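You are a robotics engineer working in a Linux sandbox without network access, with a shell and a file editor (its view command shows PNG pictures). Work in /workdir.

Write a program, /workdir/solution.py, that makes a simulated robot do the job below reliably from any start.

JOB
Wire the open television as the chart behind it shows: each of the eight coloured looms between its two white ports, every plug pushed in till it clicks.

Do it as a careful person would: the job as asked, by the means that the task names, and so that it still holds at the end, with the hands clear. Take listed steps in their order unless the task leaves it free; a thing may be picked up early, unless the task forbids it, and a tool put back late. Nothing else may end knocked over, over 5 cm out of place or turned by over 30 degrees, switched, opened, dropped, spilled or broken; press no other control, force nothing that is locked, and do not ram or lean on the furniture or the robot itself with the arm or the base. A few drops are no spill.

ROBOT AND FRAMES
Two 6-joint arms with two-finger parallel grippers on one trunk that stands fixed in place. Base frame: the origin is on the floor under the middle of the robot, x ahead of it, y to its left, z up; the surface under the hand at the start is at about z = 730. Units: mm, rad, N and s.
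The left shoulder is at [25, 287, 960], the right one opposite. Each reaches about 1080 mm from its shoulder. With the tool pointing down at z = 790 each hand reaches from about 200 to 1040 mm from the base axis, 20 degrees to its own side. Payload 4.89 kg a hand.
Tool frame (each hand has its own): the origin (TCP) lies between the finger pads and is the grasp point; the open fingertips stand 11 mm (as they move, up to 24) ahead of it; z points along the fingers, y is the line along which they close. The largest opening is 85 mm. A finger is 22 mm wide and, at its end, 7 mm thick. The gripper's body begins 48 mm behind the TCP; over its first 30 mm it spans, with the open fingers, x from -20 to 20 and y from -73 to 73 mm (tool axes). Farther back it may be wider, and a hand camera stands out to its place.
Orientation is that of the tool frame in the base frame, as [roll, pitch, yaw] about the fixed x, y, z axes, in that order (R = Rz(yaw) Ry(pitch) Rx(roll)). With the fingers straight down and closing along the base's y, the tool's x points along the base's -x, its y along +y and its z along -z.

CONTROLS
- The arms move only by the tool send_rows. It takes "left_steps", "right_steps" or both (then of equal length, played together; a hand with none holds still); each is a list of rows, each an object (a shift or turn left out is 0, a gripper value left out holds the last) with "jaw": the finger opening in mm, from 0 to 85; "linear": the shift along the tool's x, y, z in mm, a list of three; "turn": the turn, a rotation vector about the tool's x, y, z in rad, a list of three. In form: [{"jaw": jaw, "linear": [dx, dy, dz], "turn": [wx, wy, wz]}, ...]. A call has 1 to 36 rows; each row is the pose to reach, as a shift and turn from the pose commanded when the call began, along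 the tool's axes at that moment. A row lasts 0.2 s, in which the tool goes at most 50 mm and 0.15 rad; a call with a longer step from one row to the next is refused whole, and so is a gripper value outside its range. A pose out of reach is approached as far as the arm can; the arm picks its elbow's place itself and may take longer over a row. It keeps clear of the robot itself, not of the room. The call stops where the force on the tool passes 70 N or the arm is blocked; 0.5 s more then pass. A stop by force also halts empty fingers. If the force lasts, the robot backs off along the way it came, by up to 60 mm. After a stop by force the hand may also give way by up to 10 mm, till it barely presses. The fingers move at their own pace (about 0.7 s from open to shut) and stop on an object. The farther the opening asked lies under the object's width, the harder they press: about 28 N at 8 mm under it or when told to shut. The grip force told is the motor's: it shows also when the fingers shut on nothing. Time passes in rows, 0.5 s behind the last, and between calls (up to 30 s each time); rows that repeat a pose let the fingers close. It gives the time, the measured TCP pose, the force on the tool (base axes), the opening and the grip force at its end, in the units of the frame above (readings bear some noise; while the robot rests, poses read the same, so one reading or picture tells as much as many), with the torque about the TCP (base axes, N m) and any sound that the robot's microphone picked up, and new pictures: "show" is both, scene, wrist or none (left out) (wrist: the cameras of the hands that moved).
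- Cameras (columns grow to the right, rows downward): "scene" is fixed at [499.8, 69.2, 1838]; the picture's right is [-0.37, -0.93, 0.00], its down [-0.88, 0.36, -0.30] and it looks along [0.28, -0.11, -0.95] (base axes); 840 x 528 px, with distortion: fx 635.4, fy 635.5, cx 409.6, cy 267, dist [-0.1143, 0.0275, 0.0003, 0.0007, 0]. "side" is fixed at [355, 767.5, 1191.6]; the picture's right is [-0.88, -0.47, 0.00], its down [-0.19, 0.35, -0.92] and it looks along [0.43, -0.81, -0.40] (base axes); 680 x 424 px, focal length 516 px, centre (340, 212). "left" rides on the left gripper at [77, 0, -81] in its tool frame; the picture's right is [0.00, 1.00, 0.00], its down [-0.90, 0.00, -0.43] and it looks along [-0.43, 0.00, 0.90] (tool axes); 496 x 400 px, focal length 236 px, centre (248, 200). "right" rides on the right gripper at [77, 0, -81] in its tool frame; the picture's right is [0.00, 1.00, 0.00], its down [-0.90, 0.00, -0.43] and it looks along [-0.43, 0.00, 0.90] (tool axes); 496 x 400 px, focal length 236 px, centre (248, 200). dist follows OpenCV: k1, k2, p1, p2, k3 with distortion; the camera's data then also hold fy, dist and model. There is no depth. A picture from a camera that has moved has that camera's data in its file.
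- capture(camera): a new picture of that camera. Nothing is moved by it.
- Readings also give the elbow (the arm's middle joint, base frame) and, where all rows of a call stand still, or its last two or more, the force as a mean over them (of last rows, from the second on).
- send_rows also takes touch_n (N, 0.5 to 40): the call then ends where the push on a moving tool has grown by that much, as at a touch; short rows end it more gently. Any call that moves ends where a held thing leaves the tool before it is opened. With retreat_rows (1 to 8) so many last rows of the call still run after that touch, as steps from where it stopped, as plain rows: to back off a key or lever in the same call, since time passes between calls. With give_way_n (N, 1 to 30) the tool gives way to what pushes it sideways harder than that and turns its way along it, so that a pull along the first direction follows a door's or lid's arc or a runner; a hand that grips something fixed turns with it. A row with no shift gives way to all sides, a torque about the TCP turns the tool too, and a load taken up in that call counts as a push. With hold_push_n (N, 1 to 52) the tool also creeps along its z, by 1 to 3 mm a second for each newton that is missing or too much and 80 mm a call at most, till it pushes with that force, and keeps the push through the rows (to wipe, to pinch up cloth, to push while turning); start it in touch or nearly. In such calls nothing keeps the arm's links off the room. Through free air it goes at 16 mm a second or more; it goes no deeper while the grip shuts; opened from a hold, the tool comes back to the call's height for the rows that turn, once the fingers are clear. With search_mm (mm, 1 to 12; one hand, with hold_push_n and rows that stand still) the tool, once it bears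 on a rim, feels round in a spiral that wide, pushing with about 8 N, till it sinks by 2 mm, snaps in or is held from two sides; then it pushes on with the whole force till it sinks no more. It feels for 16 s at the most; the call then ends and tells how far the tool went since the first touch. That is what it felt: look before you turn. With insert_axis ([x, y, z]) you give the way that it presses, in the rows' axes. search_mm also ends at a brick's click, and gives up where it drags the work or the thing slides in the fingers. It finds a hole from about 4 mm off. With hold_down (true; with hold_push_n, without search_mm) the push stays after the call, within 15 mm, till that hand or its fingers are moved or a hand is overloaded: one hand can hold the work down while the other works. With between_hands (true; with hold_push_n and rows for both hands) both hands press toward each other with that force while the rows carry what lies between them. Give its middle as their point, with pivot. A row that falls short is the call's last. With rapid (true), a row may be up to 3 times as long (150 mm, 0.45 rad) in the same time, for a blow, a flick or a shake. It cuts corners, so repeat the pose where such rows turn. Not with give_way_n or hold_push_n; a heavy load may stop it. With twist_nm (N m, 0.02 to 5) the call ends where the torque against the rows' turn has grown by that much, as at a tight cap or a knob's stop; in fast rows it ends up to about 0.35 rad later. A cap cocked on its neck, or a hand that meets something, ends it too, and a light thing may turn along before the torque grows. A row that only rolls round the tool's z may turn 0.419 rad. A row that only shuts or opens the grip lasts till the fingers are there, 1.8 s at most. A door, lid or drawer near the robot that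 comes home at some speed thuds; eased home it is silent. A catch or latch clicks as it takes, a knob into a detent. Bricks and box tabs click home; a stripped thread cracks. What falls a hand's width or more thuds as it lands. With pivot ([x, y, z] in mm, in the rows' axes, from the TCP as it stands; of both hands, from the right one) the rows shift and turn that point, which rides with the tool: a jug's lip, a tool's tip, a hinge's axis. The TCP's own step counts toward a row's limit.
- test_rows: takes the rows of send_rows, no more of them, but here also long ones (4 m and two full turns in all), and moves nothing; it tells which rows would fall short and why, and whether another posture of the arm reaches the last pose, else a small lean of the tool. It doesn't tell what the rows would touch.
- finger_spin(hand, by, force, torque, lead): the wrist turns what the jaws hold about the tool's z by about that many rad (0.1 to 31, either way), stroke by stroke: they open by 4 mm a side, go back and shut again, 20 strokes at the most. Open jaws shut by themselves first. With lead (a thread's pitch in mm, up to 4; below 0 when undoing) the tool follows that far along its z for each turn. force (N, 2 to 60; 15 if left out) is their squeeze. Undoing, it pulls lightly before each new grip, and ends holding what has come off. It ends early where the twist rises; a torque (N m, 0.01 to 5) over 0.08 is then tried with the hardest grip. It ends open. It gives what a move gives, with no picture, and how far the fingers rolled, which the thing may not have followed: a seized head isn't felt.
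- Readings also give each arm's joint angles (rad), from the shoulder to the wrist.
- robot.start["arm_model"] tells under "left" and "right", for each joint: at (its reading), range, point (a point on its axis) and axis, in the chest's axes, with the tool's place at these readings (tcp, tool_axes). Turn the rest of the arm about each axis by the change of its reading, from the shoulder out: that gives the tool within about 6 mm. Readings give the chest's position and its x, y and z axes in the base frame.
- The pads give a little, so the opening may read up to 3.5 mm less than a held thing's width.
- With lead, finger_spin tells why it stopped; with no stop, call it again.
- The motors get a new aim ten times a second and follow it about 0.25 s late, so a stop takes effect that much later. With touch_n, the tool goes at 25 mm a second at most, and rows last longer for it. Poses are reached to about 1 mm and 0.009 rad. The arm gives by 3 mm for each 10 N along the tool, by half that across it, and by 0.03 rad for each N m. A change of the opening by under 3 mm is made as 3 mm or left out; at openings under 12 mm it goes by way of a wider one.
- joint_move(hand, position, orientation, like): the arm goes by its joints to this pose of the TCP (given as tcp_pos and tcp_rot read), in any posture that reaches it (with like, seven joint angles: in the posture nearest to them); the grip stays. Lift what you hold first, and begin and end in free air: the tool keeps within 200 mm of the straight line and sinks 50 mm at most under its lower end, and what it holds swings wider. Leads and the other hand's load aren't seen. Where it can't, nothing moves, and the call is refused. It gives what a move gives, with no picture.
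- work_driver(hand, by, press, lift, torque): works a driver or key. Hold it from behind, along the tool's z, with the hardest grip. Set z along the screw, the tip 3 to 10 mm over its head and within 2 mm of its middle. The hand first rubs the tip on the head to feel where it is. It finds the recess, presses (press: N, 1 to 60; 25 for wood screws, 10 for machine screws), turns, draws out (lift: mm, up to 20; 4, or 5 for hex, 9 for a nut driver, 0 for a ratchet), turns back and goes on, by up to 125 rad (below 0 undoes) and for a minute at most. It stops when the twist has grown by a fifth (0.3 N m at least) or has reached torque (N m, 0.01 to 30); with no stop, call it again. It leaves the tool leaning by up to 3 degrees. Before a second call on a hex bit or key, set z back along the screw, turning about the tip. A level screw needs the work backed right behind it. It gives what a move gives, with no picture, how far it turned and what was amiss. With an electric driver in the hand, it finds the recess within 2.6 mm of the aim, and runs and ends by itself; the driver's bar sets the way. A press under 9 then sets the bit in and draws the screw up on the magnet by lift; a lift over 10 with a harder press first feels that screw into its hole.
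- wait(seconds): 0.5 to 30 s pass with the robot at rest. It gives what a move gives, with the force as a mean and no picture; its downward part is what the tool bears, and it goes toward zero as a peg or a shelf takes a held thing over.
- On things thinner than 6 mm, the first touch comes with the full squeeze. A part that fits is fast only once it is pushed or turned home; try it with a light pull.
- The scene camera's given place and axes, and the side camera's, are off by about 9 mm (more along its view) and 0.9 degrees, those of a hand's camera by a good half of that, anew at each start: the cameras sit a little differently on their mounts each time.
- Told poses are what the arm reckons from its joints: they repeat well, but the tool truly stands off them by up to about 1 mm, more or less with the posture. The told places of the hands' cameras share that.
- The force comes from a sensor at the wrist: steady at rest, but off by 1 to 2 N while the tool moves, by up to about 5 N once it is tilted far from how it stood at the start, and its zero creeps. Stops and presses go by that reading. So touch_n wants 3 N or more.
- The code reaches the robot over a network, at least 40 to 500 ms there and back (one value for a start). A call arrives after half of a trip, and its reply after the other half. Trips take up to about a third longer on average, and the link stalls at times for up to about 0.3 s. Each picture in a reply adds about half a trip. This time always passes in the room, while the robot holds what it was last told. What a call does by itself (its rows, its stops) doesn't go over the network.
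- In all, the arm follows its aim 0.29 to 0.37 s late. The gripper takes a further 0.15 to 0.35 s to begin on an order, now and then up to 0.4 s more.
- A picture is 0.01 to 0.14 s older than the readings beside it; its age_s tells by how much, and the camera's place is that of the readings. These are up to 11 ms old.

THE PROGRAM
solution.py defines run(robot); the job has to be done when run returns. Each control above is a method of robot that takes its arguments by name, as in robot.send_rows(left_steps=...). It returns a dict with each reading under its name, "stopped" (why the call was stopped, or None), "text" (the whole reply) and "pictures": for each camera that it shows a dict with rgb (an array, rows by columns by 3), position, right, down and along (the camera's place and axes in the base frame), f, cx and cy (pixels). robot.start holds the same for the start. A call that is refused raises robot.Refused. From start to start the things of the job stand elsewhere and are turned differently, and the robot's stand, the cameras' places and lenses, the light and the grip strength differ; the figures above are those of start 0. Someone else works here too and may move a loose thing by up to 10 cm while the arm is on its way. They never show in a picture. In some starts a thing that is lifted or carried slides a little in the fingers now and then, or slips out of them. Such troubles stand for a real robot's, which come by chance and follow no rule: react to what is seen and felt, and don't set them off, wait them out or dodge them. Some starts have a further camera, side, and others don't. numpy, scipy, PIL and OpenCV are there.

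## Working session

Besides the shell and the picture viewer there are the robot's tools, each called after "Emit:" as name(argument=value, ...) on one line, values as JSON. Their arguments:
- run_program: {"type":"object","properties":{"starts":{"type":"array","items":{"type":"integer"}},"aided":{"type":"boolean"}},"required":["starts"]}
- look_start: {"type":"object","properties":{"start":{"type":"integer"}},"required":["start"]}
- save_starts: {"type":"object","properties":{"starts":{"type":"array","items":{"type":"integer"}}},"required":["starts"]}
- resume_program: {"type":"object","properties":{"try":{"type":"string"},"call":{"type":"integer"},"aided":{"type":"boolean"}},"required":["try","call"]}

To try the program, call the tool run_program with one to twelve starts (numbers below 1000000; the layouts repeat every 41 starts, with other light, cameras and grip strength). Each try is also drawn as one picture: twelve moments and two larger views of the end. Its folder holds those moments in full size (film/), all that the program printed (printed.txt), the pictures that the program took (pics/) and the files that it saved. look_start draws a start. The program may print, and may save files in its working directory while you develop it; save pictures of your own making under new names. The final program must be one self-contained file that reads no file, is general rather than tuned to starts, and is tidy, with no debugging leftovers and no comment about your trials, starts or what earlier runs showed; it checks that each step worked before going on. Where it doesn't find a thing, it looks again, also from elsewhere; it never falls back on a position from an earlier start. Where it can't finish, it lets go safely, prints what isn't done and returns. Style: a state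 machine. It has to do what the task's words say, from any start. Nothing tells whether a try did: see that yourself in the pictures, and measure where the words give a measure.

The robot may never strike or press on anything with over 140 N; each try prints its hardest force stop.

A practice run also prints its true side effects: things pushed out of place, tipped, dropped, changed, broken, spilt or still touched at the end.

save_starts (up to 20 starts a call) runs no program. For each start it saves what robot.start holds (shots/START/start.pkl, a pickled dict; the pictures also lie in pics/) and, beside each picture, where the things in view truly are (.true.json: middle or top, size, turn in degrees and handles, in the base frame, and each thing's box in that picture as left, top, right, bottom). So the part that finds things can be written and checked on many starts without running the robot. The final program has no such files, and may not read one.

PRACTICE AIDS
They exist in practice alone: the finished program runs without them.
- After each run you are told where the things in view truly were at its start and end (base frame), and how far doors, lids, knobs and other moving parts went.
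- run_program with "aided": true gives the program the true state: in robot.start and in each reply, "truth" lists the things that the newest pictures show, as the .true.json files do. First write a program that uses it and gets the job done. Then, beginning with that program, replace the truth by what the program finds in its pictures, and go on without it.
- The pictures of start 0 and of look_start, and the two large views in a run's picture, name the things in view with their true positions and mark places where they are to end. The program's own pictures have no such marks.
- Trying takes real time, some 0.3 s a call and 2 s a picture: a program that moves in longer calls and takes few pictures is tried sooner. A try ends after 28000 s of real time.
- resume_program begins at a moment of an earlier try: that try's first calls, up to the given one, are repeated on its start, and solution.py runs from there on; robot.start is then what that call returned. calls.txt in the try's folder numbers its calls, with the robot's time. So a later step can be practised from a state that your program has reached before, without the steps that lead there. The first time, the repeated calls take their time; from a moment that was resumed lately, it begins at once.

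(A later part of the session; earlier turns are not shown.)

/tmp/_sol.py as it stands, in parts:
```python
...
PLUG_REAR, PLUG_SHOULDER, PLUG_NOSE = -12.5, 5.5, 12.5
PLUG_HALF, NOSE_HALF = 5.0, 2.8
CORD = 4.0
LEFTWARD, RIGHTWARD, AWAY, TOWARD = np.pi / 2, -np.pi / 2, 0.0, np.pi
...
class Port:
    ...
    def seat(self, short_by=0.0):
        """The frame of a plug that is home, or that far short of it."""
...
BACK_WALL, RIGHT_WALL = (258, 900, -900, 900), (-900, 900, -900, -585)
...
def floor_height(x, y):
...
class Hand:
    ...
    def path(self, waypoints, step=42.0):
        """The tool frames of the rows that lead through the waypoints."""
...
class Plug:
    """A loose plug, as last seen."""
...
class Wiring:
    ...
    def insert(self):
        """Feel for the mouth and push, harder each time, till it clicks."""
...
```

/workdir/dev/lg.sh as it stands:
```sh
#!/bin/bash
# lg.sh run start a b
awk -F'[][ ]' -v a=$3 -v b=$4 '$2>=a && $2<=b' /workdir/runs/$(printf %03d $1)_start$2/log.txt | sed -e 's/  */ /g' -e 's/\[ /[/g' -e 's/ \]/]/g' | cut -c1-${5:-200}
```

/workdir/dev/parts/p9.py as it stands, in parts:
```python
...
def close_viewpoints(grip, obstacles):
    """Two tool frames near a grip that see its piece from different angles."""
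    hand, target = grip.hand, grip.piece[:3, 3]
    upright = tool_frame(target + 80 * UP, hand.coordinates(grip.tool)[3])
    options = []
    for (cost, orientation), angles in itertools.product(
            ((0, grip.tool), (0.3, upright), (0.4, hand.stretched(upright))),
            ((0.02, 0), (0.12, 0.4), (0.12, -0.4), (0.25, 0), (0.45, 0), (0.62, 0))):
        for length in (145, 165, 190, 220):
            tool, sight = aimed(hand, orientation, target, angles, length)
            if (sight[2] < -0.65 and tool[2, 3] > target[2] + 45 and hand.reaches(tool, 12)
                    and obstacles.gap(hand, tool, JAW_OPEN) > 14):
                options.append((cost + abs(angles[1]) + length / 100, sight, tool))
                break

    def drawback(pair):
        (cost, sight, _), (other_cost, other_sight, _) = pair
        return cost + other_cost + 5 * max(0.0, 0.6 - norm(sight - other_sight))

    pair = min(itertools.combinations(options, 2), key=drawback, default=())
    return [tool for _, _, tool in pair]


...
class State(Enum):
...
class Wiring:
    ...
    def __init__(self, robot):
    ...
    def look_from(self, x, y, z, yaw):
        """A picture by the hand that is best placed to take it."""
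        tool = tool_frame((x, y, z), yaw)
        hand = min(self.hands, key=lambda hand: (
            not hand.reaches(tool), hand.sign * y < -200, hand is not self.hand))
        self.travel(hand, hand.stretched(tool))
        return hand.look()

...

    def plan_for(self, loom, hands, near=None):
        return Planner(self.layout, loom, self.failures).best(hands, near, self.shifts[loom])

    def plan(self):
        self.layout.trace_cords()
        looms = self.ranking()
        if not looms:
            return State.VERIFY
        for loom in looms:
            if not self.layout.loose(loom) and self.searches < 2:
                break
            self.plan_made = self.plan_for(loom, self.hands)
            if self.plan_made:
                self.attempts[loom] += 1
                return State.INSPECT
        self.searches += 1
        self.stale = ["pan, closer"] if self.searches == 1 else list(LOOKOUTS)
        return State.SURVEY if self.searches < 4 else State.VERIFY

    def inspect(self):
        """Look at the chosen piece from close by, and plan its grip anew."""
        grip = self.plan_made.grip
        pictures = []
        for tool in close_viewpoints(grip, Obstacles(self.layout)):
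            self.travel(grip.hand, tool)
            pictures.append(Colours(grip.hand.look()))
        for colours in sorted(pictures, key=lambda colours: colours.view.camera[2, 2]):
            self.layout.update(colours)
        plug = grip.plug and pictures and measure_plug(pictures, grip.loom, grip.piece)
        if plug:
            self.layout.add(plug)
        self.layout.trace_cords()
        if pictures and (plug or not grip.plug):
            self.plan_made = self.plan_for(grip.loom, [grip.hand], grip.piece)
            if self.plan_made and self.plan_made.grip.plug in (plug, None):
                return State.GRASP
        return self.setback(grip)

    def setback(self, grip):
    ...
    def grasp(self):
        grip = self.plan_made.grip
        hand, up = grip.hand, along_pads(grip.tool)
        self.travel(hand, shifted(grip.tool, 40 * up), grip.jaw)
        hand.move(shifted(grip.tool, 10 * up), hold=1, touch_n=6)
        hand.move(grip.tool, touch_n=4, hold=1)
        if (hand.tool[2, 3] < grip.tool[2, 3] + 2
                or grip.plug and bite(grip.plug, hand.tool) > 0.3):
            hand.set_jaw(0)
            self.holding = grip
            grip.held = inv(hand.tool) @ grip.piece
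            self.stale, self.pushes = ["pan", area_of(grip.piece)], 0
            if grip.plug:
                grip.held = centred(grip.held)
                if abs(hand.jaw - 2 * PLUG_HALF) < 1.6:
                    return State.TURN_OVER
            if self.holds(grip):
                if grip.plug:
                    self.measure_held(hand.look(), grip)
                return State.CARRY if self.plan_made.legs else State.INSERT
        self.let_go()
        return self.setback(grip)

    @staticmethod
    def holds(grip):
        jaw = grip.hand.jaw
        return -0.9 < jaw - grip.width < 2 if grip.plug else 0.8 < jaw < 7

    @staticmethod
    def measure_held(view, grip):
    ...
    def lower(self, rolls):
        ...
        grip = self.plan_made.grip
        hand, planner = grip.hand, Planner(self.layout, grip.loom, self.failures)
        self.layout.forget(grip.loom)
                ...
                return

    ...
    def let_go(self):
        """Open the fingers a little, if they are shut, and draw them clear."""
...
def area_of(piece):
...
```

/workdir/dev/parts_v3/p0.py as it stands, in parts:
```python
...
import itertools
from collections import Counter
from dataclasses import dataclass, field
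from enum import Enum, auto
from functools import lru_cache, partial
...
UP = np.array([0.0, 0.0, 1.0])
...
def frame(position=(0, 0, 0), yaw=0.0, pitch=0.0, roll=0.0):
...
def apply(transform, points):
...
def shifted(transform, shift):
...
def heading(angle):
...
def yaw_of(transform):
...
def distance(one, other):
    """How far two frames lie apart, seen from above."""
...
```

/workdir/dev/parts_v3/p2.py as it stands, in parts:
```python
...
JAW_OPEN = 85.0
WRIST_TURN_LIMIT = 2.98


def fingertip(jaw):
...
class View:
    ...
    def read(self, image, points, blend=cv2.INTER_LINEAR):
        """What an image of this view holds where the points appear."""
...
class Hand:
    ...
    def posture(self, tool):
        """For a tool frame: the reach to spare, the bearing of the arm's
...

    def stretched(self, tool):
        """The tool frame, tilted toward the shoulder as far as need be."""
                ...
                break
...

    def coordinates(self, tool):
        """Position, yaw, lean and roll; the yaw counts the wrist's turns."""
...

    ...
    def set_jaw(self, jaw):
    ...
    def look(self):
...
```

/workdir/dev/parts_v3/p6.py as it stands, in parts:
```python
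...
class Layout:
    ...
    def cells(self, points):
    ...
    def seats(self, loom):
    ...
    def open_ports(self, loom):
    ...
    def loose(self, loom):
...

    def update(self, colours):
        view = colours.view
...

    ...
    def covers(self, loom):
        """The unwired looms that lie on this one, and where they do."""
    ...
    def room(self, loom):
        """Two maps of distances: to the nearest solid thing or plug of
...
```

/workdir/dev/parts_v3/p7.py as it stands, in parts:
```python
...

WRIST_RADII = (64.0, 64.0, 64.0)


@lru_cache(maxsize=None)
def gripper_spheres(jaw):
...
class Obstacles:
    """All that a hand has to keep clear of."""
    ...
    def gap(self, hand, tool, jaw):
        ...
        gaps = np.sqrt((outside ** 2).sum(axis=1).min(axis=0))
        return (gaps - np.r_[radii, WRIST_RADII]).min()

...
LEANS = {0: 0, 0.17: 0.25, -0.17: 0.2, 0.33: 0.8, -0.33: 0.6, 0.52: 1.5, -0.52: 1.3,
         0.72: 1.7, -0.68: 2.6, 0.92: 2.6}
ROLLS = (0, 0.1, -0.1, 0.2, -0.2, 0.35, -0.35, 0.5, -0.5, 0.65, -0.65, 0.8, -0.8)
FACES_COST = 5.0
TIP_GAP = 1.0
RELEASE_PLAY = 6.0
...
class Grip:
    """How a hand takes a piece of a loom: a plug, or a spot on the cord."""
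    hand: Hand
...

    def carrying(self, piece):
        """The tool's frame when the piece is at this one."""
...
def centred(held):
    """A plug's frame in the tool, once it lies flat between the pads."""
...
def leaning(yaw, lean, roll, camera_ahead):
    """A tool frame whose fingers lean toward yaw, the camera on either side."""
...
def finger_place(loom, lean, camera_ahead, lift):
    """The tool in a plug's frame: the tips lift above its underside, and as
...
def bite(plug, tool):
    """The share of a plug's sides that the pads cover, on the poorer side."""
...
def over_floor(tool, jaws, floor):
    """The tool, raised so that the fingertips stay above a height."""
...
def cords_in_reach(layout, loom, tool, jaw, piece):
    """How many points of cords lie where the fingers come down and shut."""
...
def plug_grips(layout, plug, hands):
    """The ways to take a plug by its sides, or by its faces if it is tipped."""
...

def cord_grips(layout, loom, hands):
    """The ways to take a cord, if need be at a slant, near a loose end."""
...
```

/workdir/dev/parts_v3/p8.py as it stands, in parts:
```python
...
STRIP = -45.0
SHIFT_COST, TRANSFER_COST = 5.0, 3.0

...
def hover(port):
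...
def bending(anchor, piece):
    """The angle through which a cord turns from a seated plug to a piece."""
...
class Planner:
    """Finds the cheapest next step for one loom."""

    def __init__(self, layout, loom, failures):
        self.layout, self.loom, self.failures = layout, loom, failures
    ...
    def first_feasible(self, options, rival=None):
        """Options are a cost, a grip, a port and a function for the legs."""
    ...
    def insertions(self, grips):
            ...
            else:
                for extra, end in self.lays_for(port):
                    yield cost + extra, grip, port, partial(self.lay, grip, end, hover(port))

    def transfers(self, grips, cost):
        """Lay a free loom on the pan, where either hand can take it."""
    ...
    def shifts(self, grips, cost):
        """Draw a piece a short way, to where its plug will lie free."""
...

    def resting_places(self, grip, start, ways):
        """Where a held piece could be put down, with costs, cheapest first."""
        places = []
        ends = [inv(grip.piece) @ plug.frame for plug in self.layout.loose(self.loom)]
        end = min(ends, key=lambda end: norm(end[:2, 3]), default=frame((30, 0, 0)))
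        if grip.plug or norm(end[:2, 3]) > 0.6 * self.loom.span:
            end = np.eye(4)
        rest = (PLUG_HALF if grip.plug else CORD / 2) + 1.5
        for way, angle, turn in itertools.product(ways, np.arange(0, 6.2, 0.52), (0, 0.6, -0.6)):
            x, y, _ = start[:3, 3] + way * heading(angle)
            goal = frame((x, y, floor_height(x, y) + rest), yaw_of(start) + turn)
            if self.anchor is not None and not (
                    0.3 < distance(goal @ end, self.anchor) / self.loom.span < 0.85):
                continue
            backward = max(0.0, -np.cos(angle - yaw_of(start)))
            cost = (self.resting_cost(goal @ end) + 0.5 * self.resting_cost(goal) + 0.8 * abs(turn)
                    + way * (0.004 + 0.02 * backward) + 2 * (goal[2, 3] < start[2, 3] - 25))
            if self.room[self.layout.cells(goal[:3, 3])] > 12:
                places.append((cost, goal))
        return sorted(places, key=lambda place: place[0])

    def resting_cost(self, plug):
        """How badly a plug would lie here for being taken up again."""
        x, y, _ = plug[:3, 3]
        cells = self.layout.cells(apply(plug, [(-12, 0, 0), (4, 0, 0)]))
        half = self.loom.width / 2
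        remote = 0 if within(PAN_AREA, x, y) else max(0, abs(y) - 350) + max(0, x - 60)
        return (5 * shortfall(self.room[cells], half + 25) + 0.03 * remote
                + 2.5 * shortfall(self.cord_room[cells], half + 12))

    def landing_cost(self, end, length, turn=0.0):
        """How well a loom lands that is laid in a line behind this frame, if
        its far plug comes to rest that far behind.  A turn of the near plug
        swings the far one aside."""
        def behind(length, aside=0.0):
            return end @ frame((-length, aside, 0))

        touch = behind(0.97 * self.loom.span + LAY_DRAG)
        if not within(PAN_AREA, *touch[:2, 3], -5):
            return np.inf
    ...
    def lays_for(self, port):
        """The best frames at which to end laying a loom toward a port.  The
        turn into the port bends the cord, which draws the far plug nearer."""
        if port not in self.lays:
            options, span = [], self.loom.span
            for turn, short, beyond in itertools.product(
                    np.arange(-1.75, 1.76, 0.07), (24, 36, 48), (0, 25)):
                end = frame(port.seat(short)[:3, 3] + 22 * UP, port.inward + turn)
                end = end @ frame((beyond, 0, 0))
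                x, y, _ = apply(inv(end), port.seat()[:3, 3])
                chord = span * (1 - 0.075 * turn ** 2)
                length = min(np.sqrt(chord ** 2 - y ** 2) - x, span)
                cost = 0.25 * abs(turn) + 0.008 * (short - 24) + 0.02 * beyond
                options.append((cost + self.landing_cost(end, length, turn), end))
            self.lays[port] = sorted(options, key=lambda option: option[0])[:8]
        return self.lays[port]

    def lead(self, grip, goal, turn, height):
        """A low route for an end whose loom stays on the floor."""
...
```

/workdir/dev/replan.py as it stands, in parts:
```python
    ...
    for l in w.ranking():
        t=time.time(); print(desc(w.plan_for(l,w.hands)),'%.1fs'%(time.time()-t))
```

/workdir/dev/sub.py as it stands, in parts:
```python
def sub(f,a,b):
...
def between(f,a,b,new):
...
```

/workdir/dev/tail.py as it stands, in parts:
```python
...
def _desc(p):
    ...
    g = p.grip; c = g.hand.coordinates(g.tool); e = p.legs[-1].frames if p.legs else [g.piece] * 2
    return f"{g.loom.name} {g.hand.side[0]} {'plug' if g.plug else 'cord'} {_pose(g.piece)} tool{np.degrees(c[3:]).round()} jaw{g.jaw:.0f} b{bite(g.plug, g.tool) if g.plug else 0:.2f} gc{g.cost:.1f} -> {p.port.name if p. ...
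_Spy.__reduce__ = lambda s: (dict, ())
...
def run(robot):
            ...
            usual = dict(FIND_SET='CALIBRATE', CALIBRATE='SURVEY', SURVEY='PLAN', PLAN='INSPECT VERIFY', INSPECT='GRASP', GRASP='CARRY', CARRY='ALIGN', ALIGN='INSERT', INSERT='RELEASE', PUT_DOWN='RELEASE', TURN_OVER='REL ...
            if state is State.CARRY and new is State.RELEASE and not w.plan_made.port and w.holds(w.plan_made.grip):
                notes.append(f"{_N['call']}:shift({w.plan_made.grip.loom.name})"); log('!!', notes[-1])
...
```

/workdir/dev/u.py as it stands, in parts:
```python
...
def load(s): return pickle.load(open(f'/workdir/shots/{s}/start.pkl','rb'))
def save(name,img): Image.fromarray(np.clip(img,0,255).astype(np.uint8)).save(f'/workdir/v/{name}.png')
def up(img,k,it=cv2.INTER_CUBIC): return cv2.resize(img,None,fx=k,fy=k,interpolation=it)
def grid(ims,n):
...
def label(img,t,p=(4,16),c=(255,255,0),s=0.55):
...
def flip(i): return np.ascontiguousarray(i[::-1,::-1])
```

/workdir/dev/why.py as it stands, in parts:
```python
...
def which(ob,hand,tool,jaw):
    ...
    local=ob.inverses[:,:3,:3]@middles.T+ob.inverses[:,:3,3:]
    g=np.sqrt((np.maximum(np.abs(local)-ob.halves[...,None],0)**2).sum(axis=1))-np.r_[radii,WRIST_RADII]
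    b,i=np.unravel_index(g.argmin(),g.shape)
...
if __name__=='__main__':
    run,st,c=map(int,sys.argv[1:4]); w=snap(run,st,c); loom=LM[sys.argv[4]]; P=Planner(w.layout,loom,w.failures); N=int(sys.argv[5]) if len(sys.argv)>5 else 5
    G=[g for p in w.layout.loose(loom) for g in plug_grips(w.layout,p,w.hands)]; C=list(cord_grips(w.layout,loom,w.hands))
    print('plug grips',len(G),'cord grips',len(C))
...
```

```bash
cd /workdir/dev; python - <<'E'
from sub import *
# ---- wall tilt
between('p2.py','    def stretched(self, tool):','    def coordinates','''    def eased(self, tool):
        """The tool frame, tilted toward the shoulder and away from the wall
        as far as the arm needs."""
        def tilted(tool, axis, enough):
            for tilt in np.arange(0, 0.61, 0.05):
                result = tool.copy()
                result[:3, :3] = (Rotation.from_rotvec(tilt * heading(axis)).as_matrix()
                                  @ tool[:3, :3])
                if enough(*self.posture(result)):
                    break
            return result

        edge = RIGHT_WALL[3] + WRIST_RADIUS + 4
        tool = tilted(tool, self.posture(tool)[1] - np.pi / 2,
                      lambda slack, bearing, turn, wrist: slack > 10)
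        return tilted(tool, TOWARD,
                      lambda slack, bearing, turn, wrist: wrist[:, 1].min() > edge)

''')
sub('p2.py','WRIST_TURN_LIMIT = 2.98\n','WRIST_TURN_LIMIT = 2.98\nWRIST_RADIUS = 64.0\n')
sub('p7.py','WRIST_RADII = (64.0, 64.0, 64.0)\n\n\n','')
sub('p7.py','np.r_[radii, WRIST_RADII]','np.r_[radii, [WRIST_RADIUS] * 3]')
sub('p8.py','hand.stretched(','hand.eased(')
sub('p9.py','hand.stretched(upright)','hand.eased(upright)')
sub('p9.py','hand.stretched(tool)','hand.eased(tool)')
# ---- end grips
between('p7.py','''    """How a hand takes a piece of a loom''','    def carrying','''    """How a hand takes a piece of a loom: a plug by its sides or by its
    ends, or a spot on the cord."""
    hand: Hand
    loom: Loom
    plug: Plug | None
    piece: np.ndarray
    tool: np.ndarray
    jaw: float
    cost: float
    by_ends: bool = False

    def __post_init__(self):
        self.take(self.tool)

    def take(self, tool):
        """Note where the piece sits in the tool.  The pads bring the sides
        of a plug in line with themselves."""
        self.held = inv(tool) @ self.piece
        if self.by_sides:
            self.held = centred(self.held)

    @property
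    def by_sides(self):
        return self.plug is not None and not self.by_ends

    @property
    def width(self):
        if self.by_ends:
            return PLUG_NOSE - PLUG_REAR
        return self.loom.width if self.plug else CORD

''')
sub('p7.py','''def cord_grips(layout, loom, hands):''','''def end_grips(layout, plug, hands):
    """The ways to take a plug by nose and rear, for one that lies against
    something.  The fingertips stay above its cord."""
    obstacles, place = Obstacles(layout, plug), frame(plug.frame[:3, 3], yaw_of(plug.frame))
    jaw = PLUG_NOSE - PLUG_REAR + 9
    for hand, ahead in itertools.product(hands, (False, True)):
        grips = []
        for lean, aside in itertools.product((0, 0.12, -0.12), (0, 4, -4, 7, -7)):
            tool = place @ shifted(leaning(np.pi / 2, lean, 0, ahead), (0, aside, 0))
            tool = over_floor(tool, (jaw,), place[2, 3] + 0.5 - 6 * abs(lean))
            cost = (ENDS_COST + 4 * abs(lean) + 0.1 * abs(aside) + obstacles.cost(hand, tool, jaw)
                    + 3 * bool(cords_in_reach(layout, plug.loom, tool, jaw, place)))
            if np.isfinite(cost):
                grips.append(Grip(hand, plug.loom, plug, place, tool, jaw, cost, by_ends=True))
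        yield from sorted(grips, key=lambda grip: grip.cost)[:1]


def cord_grips(layout, loom, hands):''')
sub('p7.py','FACES_COST = 5.0','FACES_COST, ENDS_COST = 5.0, 1.5')
between('p9.py','''        if (hand.tool[2, 3] < grip.tool[2, 3] + 2''','''    @staticmethod
    def measure_held''','''        if (hand.tool[2, 3] < grip.tool[2, 3] + 2
                or grip.by_sides and bite(grip.plug, hand.tool) > 0.3):
            hand.set_jaw(0)
            grip.take(hand.tool)
            self.holding, self.pushes = grip, 0
            self.stale = ["pan", area_of(grip.piece)]
            if grip.by_sides and abs(hand.jaw - 2 * PLUG_HALF) < 1.6:
                return State.TURN_OVER
            if grip.holds():
                if grip.by_sides:
                    self.measure_held(hand.look(), grip)
                return State.CARRY if self.plan_made.legs else State.INSERT
        self.let_go()
        return self.setback(grip)

''')
s=open('parts/p9.py').read().replace('self.holds(grip)','grip.holds()'); open('parts/p9.py','w').write(s)
sub('p7.py','''    def carrying(self, piece):''','''    def holds(self):
        """Whether the opening of the shut fingers fits the piece."""
        if self.by_sides:
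            return -0.9 < self.hand.jaw - self.width < 2
        return 0.8 < self.hand.jaw < self.width + 3

    def carrying(self, piece):''')
# ---- lookahead
sub('p6.py','''    def update(self, colours):''','''    def supposing(self, plug):
        """The layout as it would be if this were its loom's one loose plug."""
        other = copy(self)
        other.plugs = [old for old in self.plugs if old.loom is not plug.loom] + [plug]
        other.cords = {loom: cord for loom, cord in self.cords.items() if loom is not plug.loom}
        return other

    def update(self, colours):''')
sub('p0.py','from collections import Counter\n','from collections import Counter\nfrom copy import copy\n')
between('p8.py','    def __init__(self, layout, loom, failures):','    def drawback','''    def __init__(self, layout, loom, hands, failures=()):
        self.layout, self.loom, self.hands, self.failures = layout, loom, hands, failures
        self.anchor = next(iter(layout.seats(loom)), None)
        self.covers = list(layout.covers(loom).values())
        self.room, self.cord_room = layout.room(loom)
        self.obstacles = Obstacles(layout)
        self.lays_for, self.hardness, self.prospect = (
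            lru_cache(None)(method) for method in (self.lays_for, self.hardness, self.prospect))

    def best(self, shifts_done=0, like=None):
        """With like, only grips by that grip's hand and near its piece count."""
        def usable(grips):
            grips = [grip for grip in grips if not like or distance(grip.piece, like.piece) < 30]
            for grip in grips:
                grip.cost += self.drawback(grip)
            return grips

        layout, plugs = self.layout, self.layout.loose(self.loom)
        hands = [like.hand] if like else self.hands
        grips = usable(grip for plug in plugs for grip in plug_grips(layout, plug, hands))
        plan = self.first_feasible(self.insertions(grips))
        surcharge = 2.0 * shifts_done
        if plan is None or plan.cost > TRANSFER_COST + surcharge:
            plan = self.first_feasible(self.transfers(grips, TRANSFER_COST + surcharge), plan)
        if plan is None or plan.cost > SHIFT_COST + surcharge:
            grips += usable(grip for plug in plugs for grip in end_grips(layout, plug, hands))
            grips += usable(cord_grips(layout, self.loom, hands))
            plan = self.first_feasible(self.shifts(grips, SHIFT_COST + surcharge), plan)
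        return plan

''')
sub('p8.py','''            else:
                for extra, end in self.lays_for(port):
                    yield cost + extra, grip, port, partial(self.lay, grip, end, hover(port))
''','''            else:
                cost += 2.5 * (max(map(self.hardness, self.loom.ports)) - self.hardness(port))
                for extra, end in self.lays_for(port):
                    yield cost + extra, grip, port, partial(self.lay, grip, end, hover(port))

    def hardness(self, port):
        """The cost of the easiest grip that serves a port.  The harder port
        is best done first, while the loom is free to lie anywhere."""
        def serves(hand, lean, ahead):
            tool = port.seat(1.5) @ finger_place(self.loom, lean, ahead, 0)
            return self.obstacles.cost(hand, tool, self.loom.width + RELEASE_PLAY) < np.inf

        return min((LEANS[lean] for hand, lean, ahead
                    in itertools.product(self.hands, LEANS, (False, True))
                    if serves(hand, lean, ahead)), default=0)

    def prospect(self, x, y, yaw):
        """What it would cost to plug in the second plug from this place."""
        plug = Plug(self.loom, frame((x, y, floor_height(x, y) + PLUG_HALF), yaw), 1.0)
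        planner = Planner(self.layout.supposing(plug), self.loom, self.hands)
        grips = list(plug_grips(planner.layout, plug, self.hands))
        plan = planner.first_feasible(planner.insertions(grips))
        return min(plan.cost, NO_PROSPECT - 1) if plan else NO_PROSPECT
''')
between('p8.py','        if port not in self.lays:','    def lead','''        options, span = [], self.loom.span
        for turn, short, beyond in itertools.product(
                np.arange(-1.75, 1.76, 0.07), (24, 36, 48), (0, 25)):
            end = frame(port.seat(short)[:3, 3] + 22 * UP, port.inward + turn)
            end = end @ frame((beyond, 0, 0))
            x, y, _ = apply(inv(end), port.seat()[:3, 3])
            chord = span * (1 - 0.075 * turn ** 2)
            length = min(np.sqrt(chord ** 2 - y ** 2) - x, span)
            cost = 0.25 * abs(turn) + 0.008 * (short - 24) + 0.02 * beyond
            options.append((cost + self.landing_cost(end, length, turn), end))
        return sorted(options, key=lambda option: option[0])[:8]

''')
sub('p8.py','SHIFT_COST, TRANSFER_COST = 5.0, 3.0','SHIFT_COST, TRANSFER_COST, NO_PROSPECT = 5.0, 3.0, 6.0')
between('p8.py','    def resting_places','    def resting_cost','''    def resting_places(self, grip, start, ways):
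        """Where a held piece could be put down, with costs, cheapest first."""
        places = []
        ends = [inv(grip.piece) @ plug.frame for plug in self.layout.loose(self.loom)]
        end = min(ends, key=lambda end: norm(end[:2, 3]), default=frame((30, 0, 0)))
        if grip.plug or norm(end[:2, 3]) > 0.6 * self.loom.span:
            end = np.eye(4)
        rest = (PLUG_HALF if grip.plug else CORD / 2) + 1.5
        for way, angle, turn in itertools.product(ways, np.arange(0, 6.2, 0.52),
                                                  (0, 0.6, -0.6, 1.2, -1.2)):
            x, y, _ = start[:3, 3] + way * heading(angle)
            goal = frame((x, y, floor_height(x, y) + rest), yaw_of(start) + turn)
            backward = max(0.0, -np.cos(angle - yaw_of(start)))
            cost = (self.resting_cost(goal @ end) + 0.5 * self.resting_cost(goal) + 0.8 * abs(turn)
                    + way * (0.004 + 0.02 * backward) + 2 * (goal[2, 3] < start[2, 3] - 25))
            if self.anchor is not None:
                if not 0.3 < distance(goal @ end, self.anchor) / self.loom.span < 0.85:
                    continue
                port, = self.layout.open_ports(self.loom)
                cost += 0.6 * abs(bending(self.anchor, port.seat()) - bending(self.anchor, goal))
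            if self.room[self.layout.cells(goal[:3, 3])] > 12:
                places.append((cost, goal))
        places.sort(key=lambda place: place[0])
        return self.looking_ahead(places, end) if self.anchor is not None else places

    def looking_ahead(self, places, end):
        """Add to the costs of resting places that of going on from there."""
        weighed, least = [], np.inf
        for rank, (cost, goal) in enumerate(places):
            if rank < 25 and cost < least:
                plug = goal @ end
                cost += self.prospect(*np.round(plug[:2, 3]), round(yaw_of(plug), 1))
                least = min(least, cost)
            else:
                cost += NO_PROSPECT
            weighed.append((cost, goal))
        return sorted(weighed, key=lambda place: place[0])

''')
between('p9.py','    def plan_for','    def plan(self)','''    def planner(self, loom):
        return Planner(self.layout, loom, self.hands, self.failures)

''')
sub('p9.py','self.plan_for(loom, self.hands)','self.planner(loom).best(self.shifts[loom])')
sub('p9.py','self.plan_for(grip.loom, [grip.hand], grip.piece)','self.planner(grip.loom).best(self.shifts[grip.loom], grip)')
sub('p9.py','Planner(self.layout, grip.loom, self.failures)','self.planner(grip.loom)')
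E
sed -i 's/w.plan_for(l,w.hands)/w.planner(l).best(w.shifts[l])/; s/'"'plug' if g.plug else 'cord'"'/'"'ends' if g.by_ends else 'plug' if g.plug else 'cord'"'/; s/e\[-1\]\[:2,3\].round()}/np.r_[e[-1][:2,3],np.degrees(yaw_of(e[-1]))].round()}/' replan.py tail.py why.py
sed -i 's/w.holds(w.plan_made.grip)/w.plan_made.grip.holds()/' tail.py
sed -i 's/np.r_\[radii,WRIST_RADII\]/np.r_[radii,[WRIST_RADIUS]*3]/; s/Planner(w.layout,loom,w.failures)/w.planner(loom)/; s/C=list(cord_grips(w.layout,loom,w.hands))/C=list(cord_grips(w.layout,loom,w.hands))+[g for p in w.layout.loose(loom) for g in end_grips(w.layout,p,w.hands)]/' why.py
for a in "25 483" "31 475" "35 458" "38 348" "38 363" "38 320"; do echo $a; python replan.py 15 $a; done
```

```text
25 483
purple r ends [ -10.5 -232.7  735. ][176.   0.   0.] tool[-94.  -0.   0.] jaw34 b0.00 gc3.4 -> [ -29. -262.  176.] lay176 c8.5 0.7s
31 475
yellow r plug [-100.9 -438.8  735. ][-176.    0.    0.] tool[  3. -10.  -6.] jaw26 b0.41 gc0.9 -> SPK R lay-136 c2.5 0.7s
35 458
green l ends [-104.8  237.1  735. ][-177.    0.    0.] tool[-87.  -0.   0.] jaw34 b0.50 gc2.1 -> [-122.  268. -177.] lay-177 c7.2 1.0s
38 348
red l plug [-25.2  49.2 765. ][150.   0.   0.] tool[-30.   0.   0.] jaw35 b0.47 gc0.5 -> [-27. -11. 116.] lay150 c11.8 6.4s
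orange r plug [ -41.4 -386.2  735. ][154.  -0.   0.] tool[154.   0.   0.] jaw30 b0.70 gc0.0 -> MAIN lay-54 c3.7 0.5s
blue r plug [ -70.5 -264.4  735. ][172.   0.   0.] tool[-8.  0.  0.] jaw35 b0.70 gc0.0 -> PANEL lay-92 c1.2 0.5s
38 363
red l plug [-35.4  -5.1 765. ][179.  -0.   0.] tool[-1. -0.  0.] jaw35 b0.70 gc0.0 -> [-19. -36. 111.] lay179 c13.0 3.2s
orange r plug [ -41.4 -386.2  735. ][154.  -0.   0.] tool[154.   0.   0.] jaw30 b0.70 gc0.0 -> MAIN lay-50 c2.4 0.5s
blue r plug [ -70.5 -264.4  735. ][172.   0.   0.] tool[-8.  0.  0.] jaw35 b0.70 gc0.0 -> MAIN lay-66 c0.9 0.5s
38 320
red r plug [-149.4  292.2  735. ][173.   0.   0.] tool[173. -19.   0.] jaw35 b0.52 gc0.6 -> MAIN lay-34 c6.1 0.3s
orange r plug [ -41.4 -386.2  735. ][154.  -0.   0.] tool[154.   0.   0.] jaw30 b0.70 gc0.0 -> MAIN lay-46 c2.2 0.4s
blue r plug [ -70.5 -264.4  735. ][172.   0.   0.] tool[-8.  0.  0.] jaw35 b0.70 gc0.0 -> PANEL lay-160 c0.6 0.5s
```

```bash
cd /workdir/dev; cat ins.py; python ins.py 15 bad | cut -c1-220 | grep -v "^12" | head -60
```

```text
import re,sys,glob
run=int(sys.argv[1]); only=len(sys.argv)>2
for d in sorted(glob.glob(f'/workdir/runs/{run:03d}_*')):
    L=[re.sub(r'\s+',' ',l.strip()).replace('[ ','[').replace(' ]',']') for l in open(d+'/log.txt')]
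    st='';cur=None
    for l in L:
        m=re.match(r'\[(\d+) (\d+)s\] (.*)',l)
        if not m: continue
        c,t,b=m.groups()
        if re.match(r'[A-Z_]+ \d',b):
            if st=='INSERT':
                ok=b.startswith('RELEASE')
                if not(only and ok): print(d.split('start')[1],c,'ok ' if ok else 'BAD',plan,'v'+view,' '.join(held),reg,'F',' '.join(F))
            st=b.split()[0]
            if st=='ALIGN': held=[];F=[];reg=''
            continue
        if b.startswith('plan'):
            w=b.split(); plan=f"{w[1]} {w[2]} "+re.search(r'tool(\[.*?\])',b).group(1)+re.search(r'-> (.*?) lay',b).group(1)
        if st=='ALIGN':
            if b.startswith('view'): view=b.split()[1]
            if b.startswith('held'):
                x=[float(v) for v in re.search(r'\[(.*?)\]',b).group(1).split()]; held.append('h(%.1f %.1f %.1f p%.0f)'%(*x[:3],x[4])+b.split(']')[1].split()[0])
            if b.startswith('register'):
                x=[float(v) for v in re.search(r'\[(.*?)\]',b).group(1).split()]; reg='r(%.1f %.1f %.1f)'%tuple(x[:3])+b.split(']')[1]
        if st=='INSERT' and 'hold_' in b: F.append(b.split(' F ')[1][:70])
        if 0:
            x=[float(v) for v in re.search(r'F \[(.*?)\]',b).group(1).split()]
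            F.append('%.0f'%(x[0]**2+x[1]**2)**.5+('/%.0f'%x[2] if abs(x[2])>2.5 else '')+('*' if 'snap' in b else ''))
10 410 BAD red r [185. -20. 6.]MAIN v118 h(-0.1 -0.1 -0.2 p-1)0.75 h(0.6 -0.1 -1.4 p-3)0.76 r(0.6 0.1 0.3) 32 1.0 F [0.4 2.4 -0.3] jaw 22.1 it sank and bears again, or is held from two s
15 128 BAD green r [-106. 1. 0.]MAIN v39 h(-0.0 0.0 0.1 p-0)0.53 h(-1.3 0.1 1.5 p1)0.52 r(-0.1 0.6 0.2) 48 0.94 F [-8. 10.5 1.6] jaw 12.8 uch: [3.3, -0.7, -1.0]
15 494 BAD blue r [-171. 0. 0.]MAIN v135 h(-0.2 -0.0 -0.1 p-0)0.74 h(1.0 -0.0 -1.4 p-1)0.77 r(0.1 0.0 0.3) 44 0.91 F [14.1 8.8 -5.3] jaw 22.1 uch: [-0.9, -2.9, 0.2]
25 56 BAD green l [7. 2. 0.]SPK L v20 h(-0.3 -0.0 0.2 p-0)0.65 h(0.1 0.1 0.6 p-2)0.65 r(0.5 0.4 -0.2) 68 0.84 F [0.2 0.4 0.1] jaw 12.8 it sank and bears again, or is held from two si
25 129 BAD brown l [-67. -4. -0.]SWITCH v40 h(0.4 0.1 0.2 p-0)0.51 h(1.6 0.1 -1.1 p-1)0.52 r(0.0 -0.7 0.0) 62 0.92 F [10.6 -9. -1.7] jaw 16.8 ouch: [-3.4, 0.5, 0.9]
25 286 BAD red l [-174. -12. 6.]POWER v86 h(0.1 -0.2 -0.1 p0)0.77 h(1.1 -0.3 -1.5 p-0)0.79 r(0.1 -0.0 0.2) 28 1.0 F [-2.3 -7.9 8.9] jaw 22.3 ouch: [0.5, 1.7, -0.2]
25 358 BAD orange l [137. -2. 0.]POWER v106 h(0.0 -0.2 0.1 p0)0.67 h(-1.3 -0.1 1.5 p1)0.66 r(-0.0 0.2 -0.1) 3 1.0 F [-1.9 -5.4 3.6] jaw 16.8 touch: [0.4, 2.1, 0.8]
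31 56 BAD pink l [138. -19. -12.]POWER v20 h(0.0 0.2 -0.1 p0)0.72 h(0.6 0.4 -1.6 p0)0.79 r(-0.0 0.1 -0.4) 210 0.93 F [4.4 -6. 5.7] jaw 17.3 ouch: [-0.1, 1.4, 1.2]
31 266 BAD red r [-85. -42. 0.]POWER v75 h(-0.1 -0.4 0.0 p-0)0.67 h(1.0 -0.4 -0.9 p-12)0.61 r(0.7 -0.3 0.1) 36 0.78 F [-0.5 -0.9 -1.2] jaw 22.1 it sank and bears again, or is held from two
31 290 BAD red r [17. 24. 0.]MAIN v81 h(-0.1 -0.0 0.0 p-1)0.9 h(0.1 -0.0 0.1 p-2)0.89 r(-0.3 0.3 -0.1) 59 0.93 F [1.6 1.6 -0.2] jaw 22.1 it sank and bears again, or is held from two s
33 123 BAD red r [17. 1. -0.]MAIN v39 h(0.3 -0.0 0.3 p-0)0.31 h(1.7 0.1 0.0 p-11)0.33 r(-0.1 0.4 -0.2) 72 0.65 F [-1.4 1.3 -0.9] jaw 22.0 it sank and bears again, or is held from two 
33 129 BAD red r [17. 1. -0.]MAIN v40 h(0.5 0.3 0.3 p0)0.32 h(1.3 0.3 0.4 p-5)0.35 r(0.2 0.2 -0.0) 71 0.62 F [-2.5 0.3 -1.3] jaw 22.0 it sank and bears again, or is held from two 
35 99 BAD purple r [17. 2. 0.]KEYS v32 h(0.2 0.0 -0.2 p-0)0.84 h(-0.2 0.0 -1.0 p-1)0.89 r(-0.3 0.0 0.7) 39 0.92 F [8.3 -1.1 -2.6] jaw 12.8 uch: [-2.5, 0.2, -0.4]
35 235 BAD pink l [-4. 2. -0.]LIGHT v69 h(-0.0 0.0 -0.2 p-0)0.77 h(-0.3 -0.1 -0.6 p0)0.76 r(-0.1 0.2 -0.2) 63 0.86 F [2.3 -1. 0.1] jaw 16.7 it sank and bears again, or is held from two si
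35 241 BAD pink l [-4. 2. -0.]LIGHT v70 h(0.2 0.2 0.1 p-0)0.4 h(0.1 0.3 1.6 p5)0.45 r(0.0 0.2 -0.2) 63 0.86 F [2.8 -0.8 0.] jaw 16.7 it sank and bears again, or is held from two si
35 247 BAD pink l [-4. 2. -0.]LIGHT v71 h(0.1 0.2 -0.1 p-0)0.37 h(-0.6 0.2 2.5 p13)0.41 r(-0.1 0.2 -0.1) 63 0.84 F [1.3 -0.3 -0.3] jaw 16.7 it sank and bears again, or is held from two 
37 136 BAD purple r [-85. 6. 0.]KEYS v42 h(0.4 -0.1 0.4 p0)0.68 h(1.7 0.0 2.9 p0)0.76 r(0.3 -0.3 0.3) 36 0.92 F [0.2 -0.3 -0.1] jaw 12.8 it sank and bears again, or is held from two 
37 142 BAD purple r [-85. 6. 0.]KEYS v43 h(-0.1 -0.2 0.4 p1)0.71 h(0.6 -0.1 2.2 p4)0.76 r(0.3 -0.2 0.5) 37 0.89 F [1.2 -0.3 0.] jaw 12.8 it sank and bears again, or is held from two si
37 148 BAD purple r [-85. 6. 0.]KEYS v44 h(-0.3 -0.3 0.2 p0)0.58 h(-1.5 -0.4 0.0 p9)0.69 r(0.1 -0.3 0.3) 37 0.84 F [1.8 -1. -0.2] jaw 12.8 it sank and bears again, or is held from two s
38 200 BAD brown l [-59. 1. 0.]SWITCH v59 h(-0.1 -0.1 -0.0 p-0)0.51 h(0.1 -0.1 -0.3 p-1)0.51 r(0.1 0.1 0.4) 67 0.93 F [10.1 -9.5 -2.7] jaw 16.7 ouch: [-2.2, 0.2, 0.0]
8 166 BAD brown l [-68. -5. 0.]SWITCH v51 h(0.1 -0.2 -0.0 p1)0.4 h(-0.2 -0.3 -1.3 p-7)0.29 r(-0.2 -0.0 0.1) 70 0.93 F [9.2 -0.9 -2.2] jaw 17.2 ouch: [-2.3, 0.8, 2.7]
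8 172 BAD brown l [-68. -5. 0.]SWITCH v52 h(-0.0 0.1 0.0 p-0)0.1 h(1.4 0.0 0.8 p13)0.19 r(-0.1 0.0 0.0) 67 0.93 F [1. -0.1 0.3] jaw 16.8 it sank and bears again, or is held from two si
8 178 BAD brown l [-68. -5. 0.]SWITCH v53 h(-0.0 -0.1 -0.0 p-0)0.09 h(1.4 0.0 0.8 p11)0.18 r(-0.2 -0.2 0.2) 65 0.91 F [1.9 -0.7 -0.7] jaw 16.8 it sank and bears again, or is held from two 
9 58 BAD red r [184. -8. 0.]MAIN v20 h(0.0 -0.0 -0.4 p-0)0.85 h(1.0 0.0 -1.9 p-2)0.88 r(0.2 -0.0 0.1) 48 0.98 F [2.3 7.2 1.5] jaw 22.0 ouch: [1.3, -3.2, 0.5]
9 148 BAD red r [31. -28. 0.]POWER v44 h(-0.1 0.4 -0.4 p0)0.87 h(-0.1 0.4 -2.6 p-3)0.94 r(-0.0 -0.1 0.1) 32 0.88 F [0.3 -1.6 2.6] jaw 22.0 it sank and bears again, or is held from two s
9 154 BAD red r [31. -28. 0.]POWER v45 h(-1.3 -0.0 -0.9 p-0)0.84 h(-1.6 0.1 -2.8 p0)0.88 r(0.0 -0.2 -0.0) 32 0.88 F [-0. -1.3 2.1] jaw 22.0 it sank and bears again, or is held from two s
9 160 BAD red r [31. -28. 0.]POWER v46 h(-1.0 -0.1 -0.8 p0)0.84 h(-1.2 -0.1 -2.6 p0)0.87 r(0.1 0.0 0.0) 46 0.83 F [2.1 -0.9 1.8] jaw 22.0 it sank and bears again, or is held from two s
```

```bash
cd /workdir/dev; ./lg.sh 15 35 228 250 190 | grep -v "view\|register"; ./lg.sh 15 37 128 150 190| grep -v "view\|register\|held"; cat vs.py
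```

```text
[228 551s] l 22 [60.3 -17.1 996.5] [-23.8 17.7 -0.2] F [0.2 -0. 1.4] jaw 16.7 
[229 564s] l 24 touch9 [-70.8 40.6 808.2] [0.1 0.6 0.] F [1. -0.4 0.7] jaw 16.7 
[229 564s] ALIGN 8 
[230 564s] held 0.5 [-0.04 0.01 -0.17 -0.09 -0.1 -0.23] 0.77 TRUE d[0.8 1. 0.2] yaw180.0 tilt91
[230 564s] held 3 [-0.34 -0.05 -0.62 -0.78 0.15 -0.12] 0.76 TRUE d[0.5 0.9 0.6] yaw180.0 tilt91
[231 566s] l 2 touch6 [-71.6 40.4 793.6] [0.5 0.1 -0.1] F [0.4 0.1 -0.3] jaw 16.7 
[232 568s] l 2 [-74.8 40.2 793.6] [0.5 0.6 0.] F [0.8 -0.8 0.7] jaw 16.7 
[232 568s] INSERT 8 
[233 576s] l 3 hold_20 searc4 [-84.2 38.3 798.6] [-0.2 2.1 1.6] F [2.3 -1. 0.1] jaw 16.7 it sank and bears again, or is held from two sides uch: [-7.5, -1.6, 4.7]
[234 577s] l 3 [-71.5 40.7 793.9] [0.5 0.4 -0.3] F [0.2 -0.1 -0.1] jaw 16.7 
[235 578s] l 2 [-71.5 39.7 807.8] [0.5 0.4 0.2] F [0.5 -0.1 -0.3] jaw 16.7 
[235 578s] !! 235:INSERT>ALIGN(pink)
[235 578s] ALIGN 8 
[236 578s] held 0.5 [0.17 0.18 0.09 0.04 -0.04 0.38] 0.4 TRUE d[1.6 0.9 4.2] yaw181.0 tilt92
[236 578s] held 3 [0.12 0.32 1.62 1.5 4.73 0.] 0.45 TRUE d[1.6 1. 2.7] yaw181.0 tilt92
[237 580s] l 2 touch6 [-71.3 40.2 793.4] [0.1 0.4 0.2] F [0.4 -0. 0.6] jaw 16.7 
[238 582s] l 2 [-74.8 40.6 793.2] [0.1 0.4 0.2] F [0.4 -0.3 0.5] jaw 16.7 
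[238 582s] INSERT 8 
[239 589s] l 3 hold_24 searc4 [-84.3 40.1 798.7] [-0.2 1.9 1.8] F [2.8 -0.8 0.] jaw 16.7 it sank and bears again, or is held from two sides uch: [-7.3, -0.2, 5.1]
[240 591s] l 3 [-71.4 40.8 793.7] [0.4 0.4 -0.] F [0.3 -0.5 0.8] jaw 16.7 
[241 592s] l 2 [-71.4 39.7 808.1] [-0. 0.4 0.3] F [0.5 -0.4 -0.3] jaw 16.7 
[241 592s] !! 241:INSERT>ALIGN(pink)
[241 592s] ALIGN 8 
[242 592s] held 0.5 [0.09 0.21 -0.06 0.03 -0.13 -0.08] 0.37 TRUE d[1.5 0.8 3.9] yaw180.0 tilt92
[242 592s] held 3 [-0.61 0.2 2.45 -0.47 13.21 -0.24] 0.41 TRUE d[0.8 0.8 1.4] yaw180.0 tilt92
[243 594s] l 2 touch6 [-71.1 39.9 792.6] [0.5 0.4 0.3] F [0.4 -0.5 0.2] jaw 16.7 
[244 595s] l 2 [-74.6 40.2 793.8] [0.5 0.5 0.3] F [1.2 -0.4 0.3] jaw 16.7 
[244 595s] INSERT 8 
[245 603s] l 3 hold_32 searc4 [-84.4 38.2 799.5] [-0.3 2.6 1.3] F [1.3 -0.3 -0.3] jaw 16.7 it sank and bears again, or is held from two sides uch: [-7.6, -1.9, 5.5]
[246 604s] l 3 [-71.6 40.5 793.6] [0.4 0.4 -0.] F [0.5 -0.3 0.3] jaw 16.7 
[247 606s] l 2 [-71.2 40.5 807.7] [0.4 0.3 0.5] F [0.8 -0. -0.3] jaw 16.7 
[247 606s] !! 247:INSERT>PUT_DOWN(pink)
[247 606s] PUT_DOWN 8 
[248 609s] l 4 touch8 [-49.9 27.3 786.6] [0.4 0.9 0.1] F [0.3 -0.2 0.4] jaw 16.7 
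[248 609s] RELEASE 8 
[249 611s] l 4 [-49.9 27.4 786.6] [0.4 0.9 0.1] F [0.2 -0. 0.5] jaw 22.3 
[250 612s] l 3 [-49.7 26.3 831.2] [0.4 0.9 0.1] F [0.4 -0.2 0.3] jaw 22.3 
[250 612s] SURVEY 8 ['pan', 'left']
[128 342s] r 4 [-48.3 -96.1 789.3] [-85.4 6. 0.] F [-0.5 0.6 0.9] jaw 12.8 
[129 342s] CARRY 3 
[130 350s] r 23 touch9 [-70.2 -176.9 811.9] [-0.1 3.1 1.7] F [-0.8 -0.3 0.2] jaw 13.2 
[130 350s] ALIGN 3 
[132 352s] r 2 touch6 [-70.9 -176. 798.6] [0.7 2.7 1.2] F [-0.6 -0.5 0.] jaw 13.2 
[133 354s] r 2 [-73.1 -176.1 798.8] [0.7 2.8 1.7] F [0.1 -0.4 0.2] jaw 13.2 
[133 354s] INSERT 3 
[135 367s] r 2 [-70.1 -176.2 797.9] [0.5 2.8 1.4] F [-0.7 -0.2 0.1] jaw 12.8 
[136 368s] r 2 [-69.7 -176.3 812.9] [0.6 2.4 1.8] F [-0.9 -0.6 -0.6] jaw 12.8 
[136 368s] !! 136:INSERT>ALIGN(purple)
[136 368s] ALIGN 3 
[138 371s] r 2 touch6 [-69.7 -176. 799.1] [0.6 1.8 1.8] F [-0.6 -0.1 0.5] jaw 12.8 
[139 372s] r 2 [-72.7 -176.9 799.1] [0.6 1.9 1.8] F [-0.3 -0.3 0.1] jaw 12.8 
[139 372s] INSERT 3 
[141 385s] r 2 [-69.9 -176.4 798.6] [0.6 1.8 1.8] F [-0.8 -0.1 0.3] jaw 12.8 
[142 386s] r 2 [-68.9 -176.4 812.8] [0.6 1.8 1.8] F [-0.6 -0.6 -0.2] jaw 12.8 
[142 386s] !! 142:INSERT>ALIGN(purple)
[142 386s] ALIGN 3 
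[144 388s] r 2 touch6 [-70.5 -176.3 799.3] [0.1 1.7 1.8] F [-0.6 -0.4 0.3] jaw 12.8 
[145 390s] r 2 [-72.9 -176. 798.8] [0.1 1.3 1.8] F [-0.5 -0.6 0.4] jaw 12.8 
[145 390s] INSERT 3 
[147 404s] r 3 [-69.9 -176.4 799.3] [-0.5 1.7 1.5] F [-0.7 -0.3 -0.3] jaw 12.8 
[148 405s] r 2 [-68.7 -176.4 812.8] [0.1 1.2 2.1] F [-0.2 -0.7 -0.5] jaw 12.8 
[148 405s] !! 148:INSERT>PUT_DOWN(purple)
[148 405s] PUT_DOWN 3 
[149 409s] r 4 touch8 [-46.9 -163.6 791.5] [0.1 1.3 1.7] F [-0.6 -0.1 0.4] jaw 12.8 
[149 409s] RELEASE 3 
[150 411s] r 4 [-47. -163.5 791.5] [0.1 1.3 1.7] F [-0.3 -0.3 0.4] jaw 18.7 
# vs.py run start n1 n2 ... : contact sheet of views (flipped upright)
import sys,glob,pickle
sys.path.insert(0,'/workdir/dev')
from u import *
run,st=int(sys.argv[1]),sys.argv[2]; ims=[]
for a in sys.argv[3:]:
    if ':' in a: st,a=a.split(':')
    f=glob.glob(f'/workdir/runs/{run:03d}_start{st}/v{int(a):03d}*.pkl')[0]; p=pickle.load(open(f,'rb'))
    ims.append(label(flip(np.uint8((p['rgb']/255)**.75*255)),st+' '+f.split('/')[-1][:-4]))
save('vs',grid(ims,3 if len(ims)>4 else 2))
```

```bash
cd /workdir/dev; cat > vz.py <<'E'
# vz.py run st:n ... : zoom on the fingertips
import sys,glob,pickle
sys.path.insert(0,'/workdir/dev')
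from u import *
run=int(sys.argv[1]); ims=[]
for a in sys.argv[2:]:
    st,a=a.split(':')
    f=glob.glob(f'/workdir/runs/{run:03d}_start{st}/v{int(a):03d}*.pkl')[0]; p=pickle.load(open(f,'rb'))
    ims.append(label(flip(up(np.uint8((p['rgb'][150:330,158:338]/255)**.75*255),2.2)),st+' '+f.split('/')[-1][:-4]))
save('vs',grid(ims,4))
E
python vz.py 15 35:69 35:70 37:42 37:44 9:44 9:46 33:39 33:40 8:51 8:52 25:40 38:59;  grep -h "hold_" /workdir/runs/015_start{37,9,33,8}/log.txt | grep -v snap | sed -e 's/  */ /g' | cut -c1-200
```

```text
[134 366s] r 3 hold_20 searc4 [ -77.4 -175.7 798.7] [0.9 3.5 1.4] F [ 0.2 -0.3 -0.1] jaw 12.8 it sank and bears again, or is held from two sides uch: [-3.1, 0.3, -0.6]
[140 383s] r 3 hold_24 searc4 [ -78.9 -175.7 801.1] [0.6 3.6 1.2] F [ 1.2 -0.3 0. ] jaw 12.8 it sank and bears again, or is held from two sides ouch: [-4.4, 1.4, 2.4]
[146 402s] r 3 hold_32 searc4 [ -84.3 -176. 800.6] [-0.2 1.4 1.1] F [ 1.8 -1. -0.2] jaw 12.8 it sank and bears again, or is held from two sides uch: [-8.1, -0.1, 1.5]
[56 140s] r 3 hold_20 searc4 [108.5 -60.8 796.1] [-91.9 -9.6 -2.1] F [2.3 7.2 1.5] jaw 22.0 ouch: [1.3, -3.2, 0.5]
[146 332s] r 3 hold_20 searc4 [107.9 59.2 799.1] [-90.1 -27.2 -0.8] F [ 0.3 -1.6 2.6] jaw 22.0 it sank and bears again, or is held from two sides touch: [0.3, 4.2, 3.0]
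[152 348s] r 3 hold_24 searc4 [107. 60.5 798.3] [-90.8 -26.4 -0.3] F [-0. -1.3 2.1] jaw 22.0 it sank and bears again, or is held from two sides touch: [0.2, 4.7, 2.2]
[158 362s] r 3 hold_32 searc4 [107.2 66.5 797.3] [-90.4 -27.1 -0. ] F [ 2.1 -0.9 1.8] jaw 22.0 it sank and bears again, or is held from two sides uch: [-0.1, 10.0, 0.7]
[121 305s] r 3 hold_20 searc4 [107.4 -54. 793.1] [89.2 -0.6 0.4] F [-1.4 1.3 -0.9] jaw 22.0 it sank and bears again, or is held from two sides uch: [0.2, -2.7, -0.2]
[127 317s] r 3 hold_24 searc4 [107.5 -53.7 793.1] [89. -0.7 0.6] F [-2.5 0.3 -1.3] jaw 22.0 it sank and bears again, or is held from two sides uch: [0.4, -2.4, -0.2]
[164 458s] l 3 hold_20 searc4 [-78.2 187.6 799. ] [-179. 0.6 -0.3] F [ 9.2 -0.9 -2.2] jaw 17.2 ouch: [-2.3, 0.8, 2.7]
[170 477s] l 3 hold_24 searc4 [-80.8 187. 798.7] [-180. -0.7 -0.2] F [ 1. -0.1 0.3] jaw 16.8 it sank and bears again, or is held from two sides uch: [-4.0, -0.2, 1.6]
[176 498s] l 3 hold_32 searc4 [-85.6 187.4 799.1] [-180.1 0.4 -0.1] F [ 1.9 -0.7 -0.7] jaw 16.8 it sank and bears again, or is held from two sides ouch: [-8.3, 0.3, 0.7]
```

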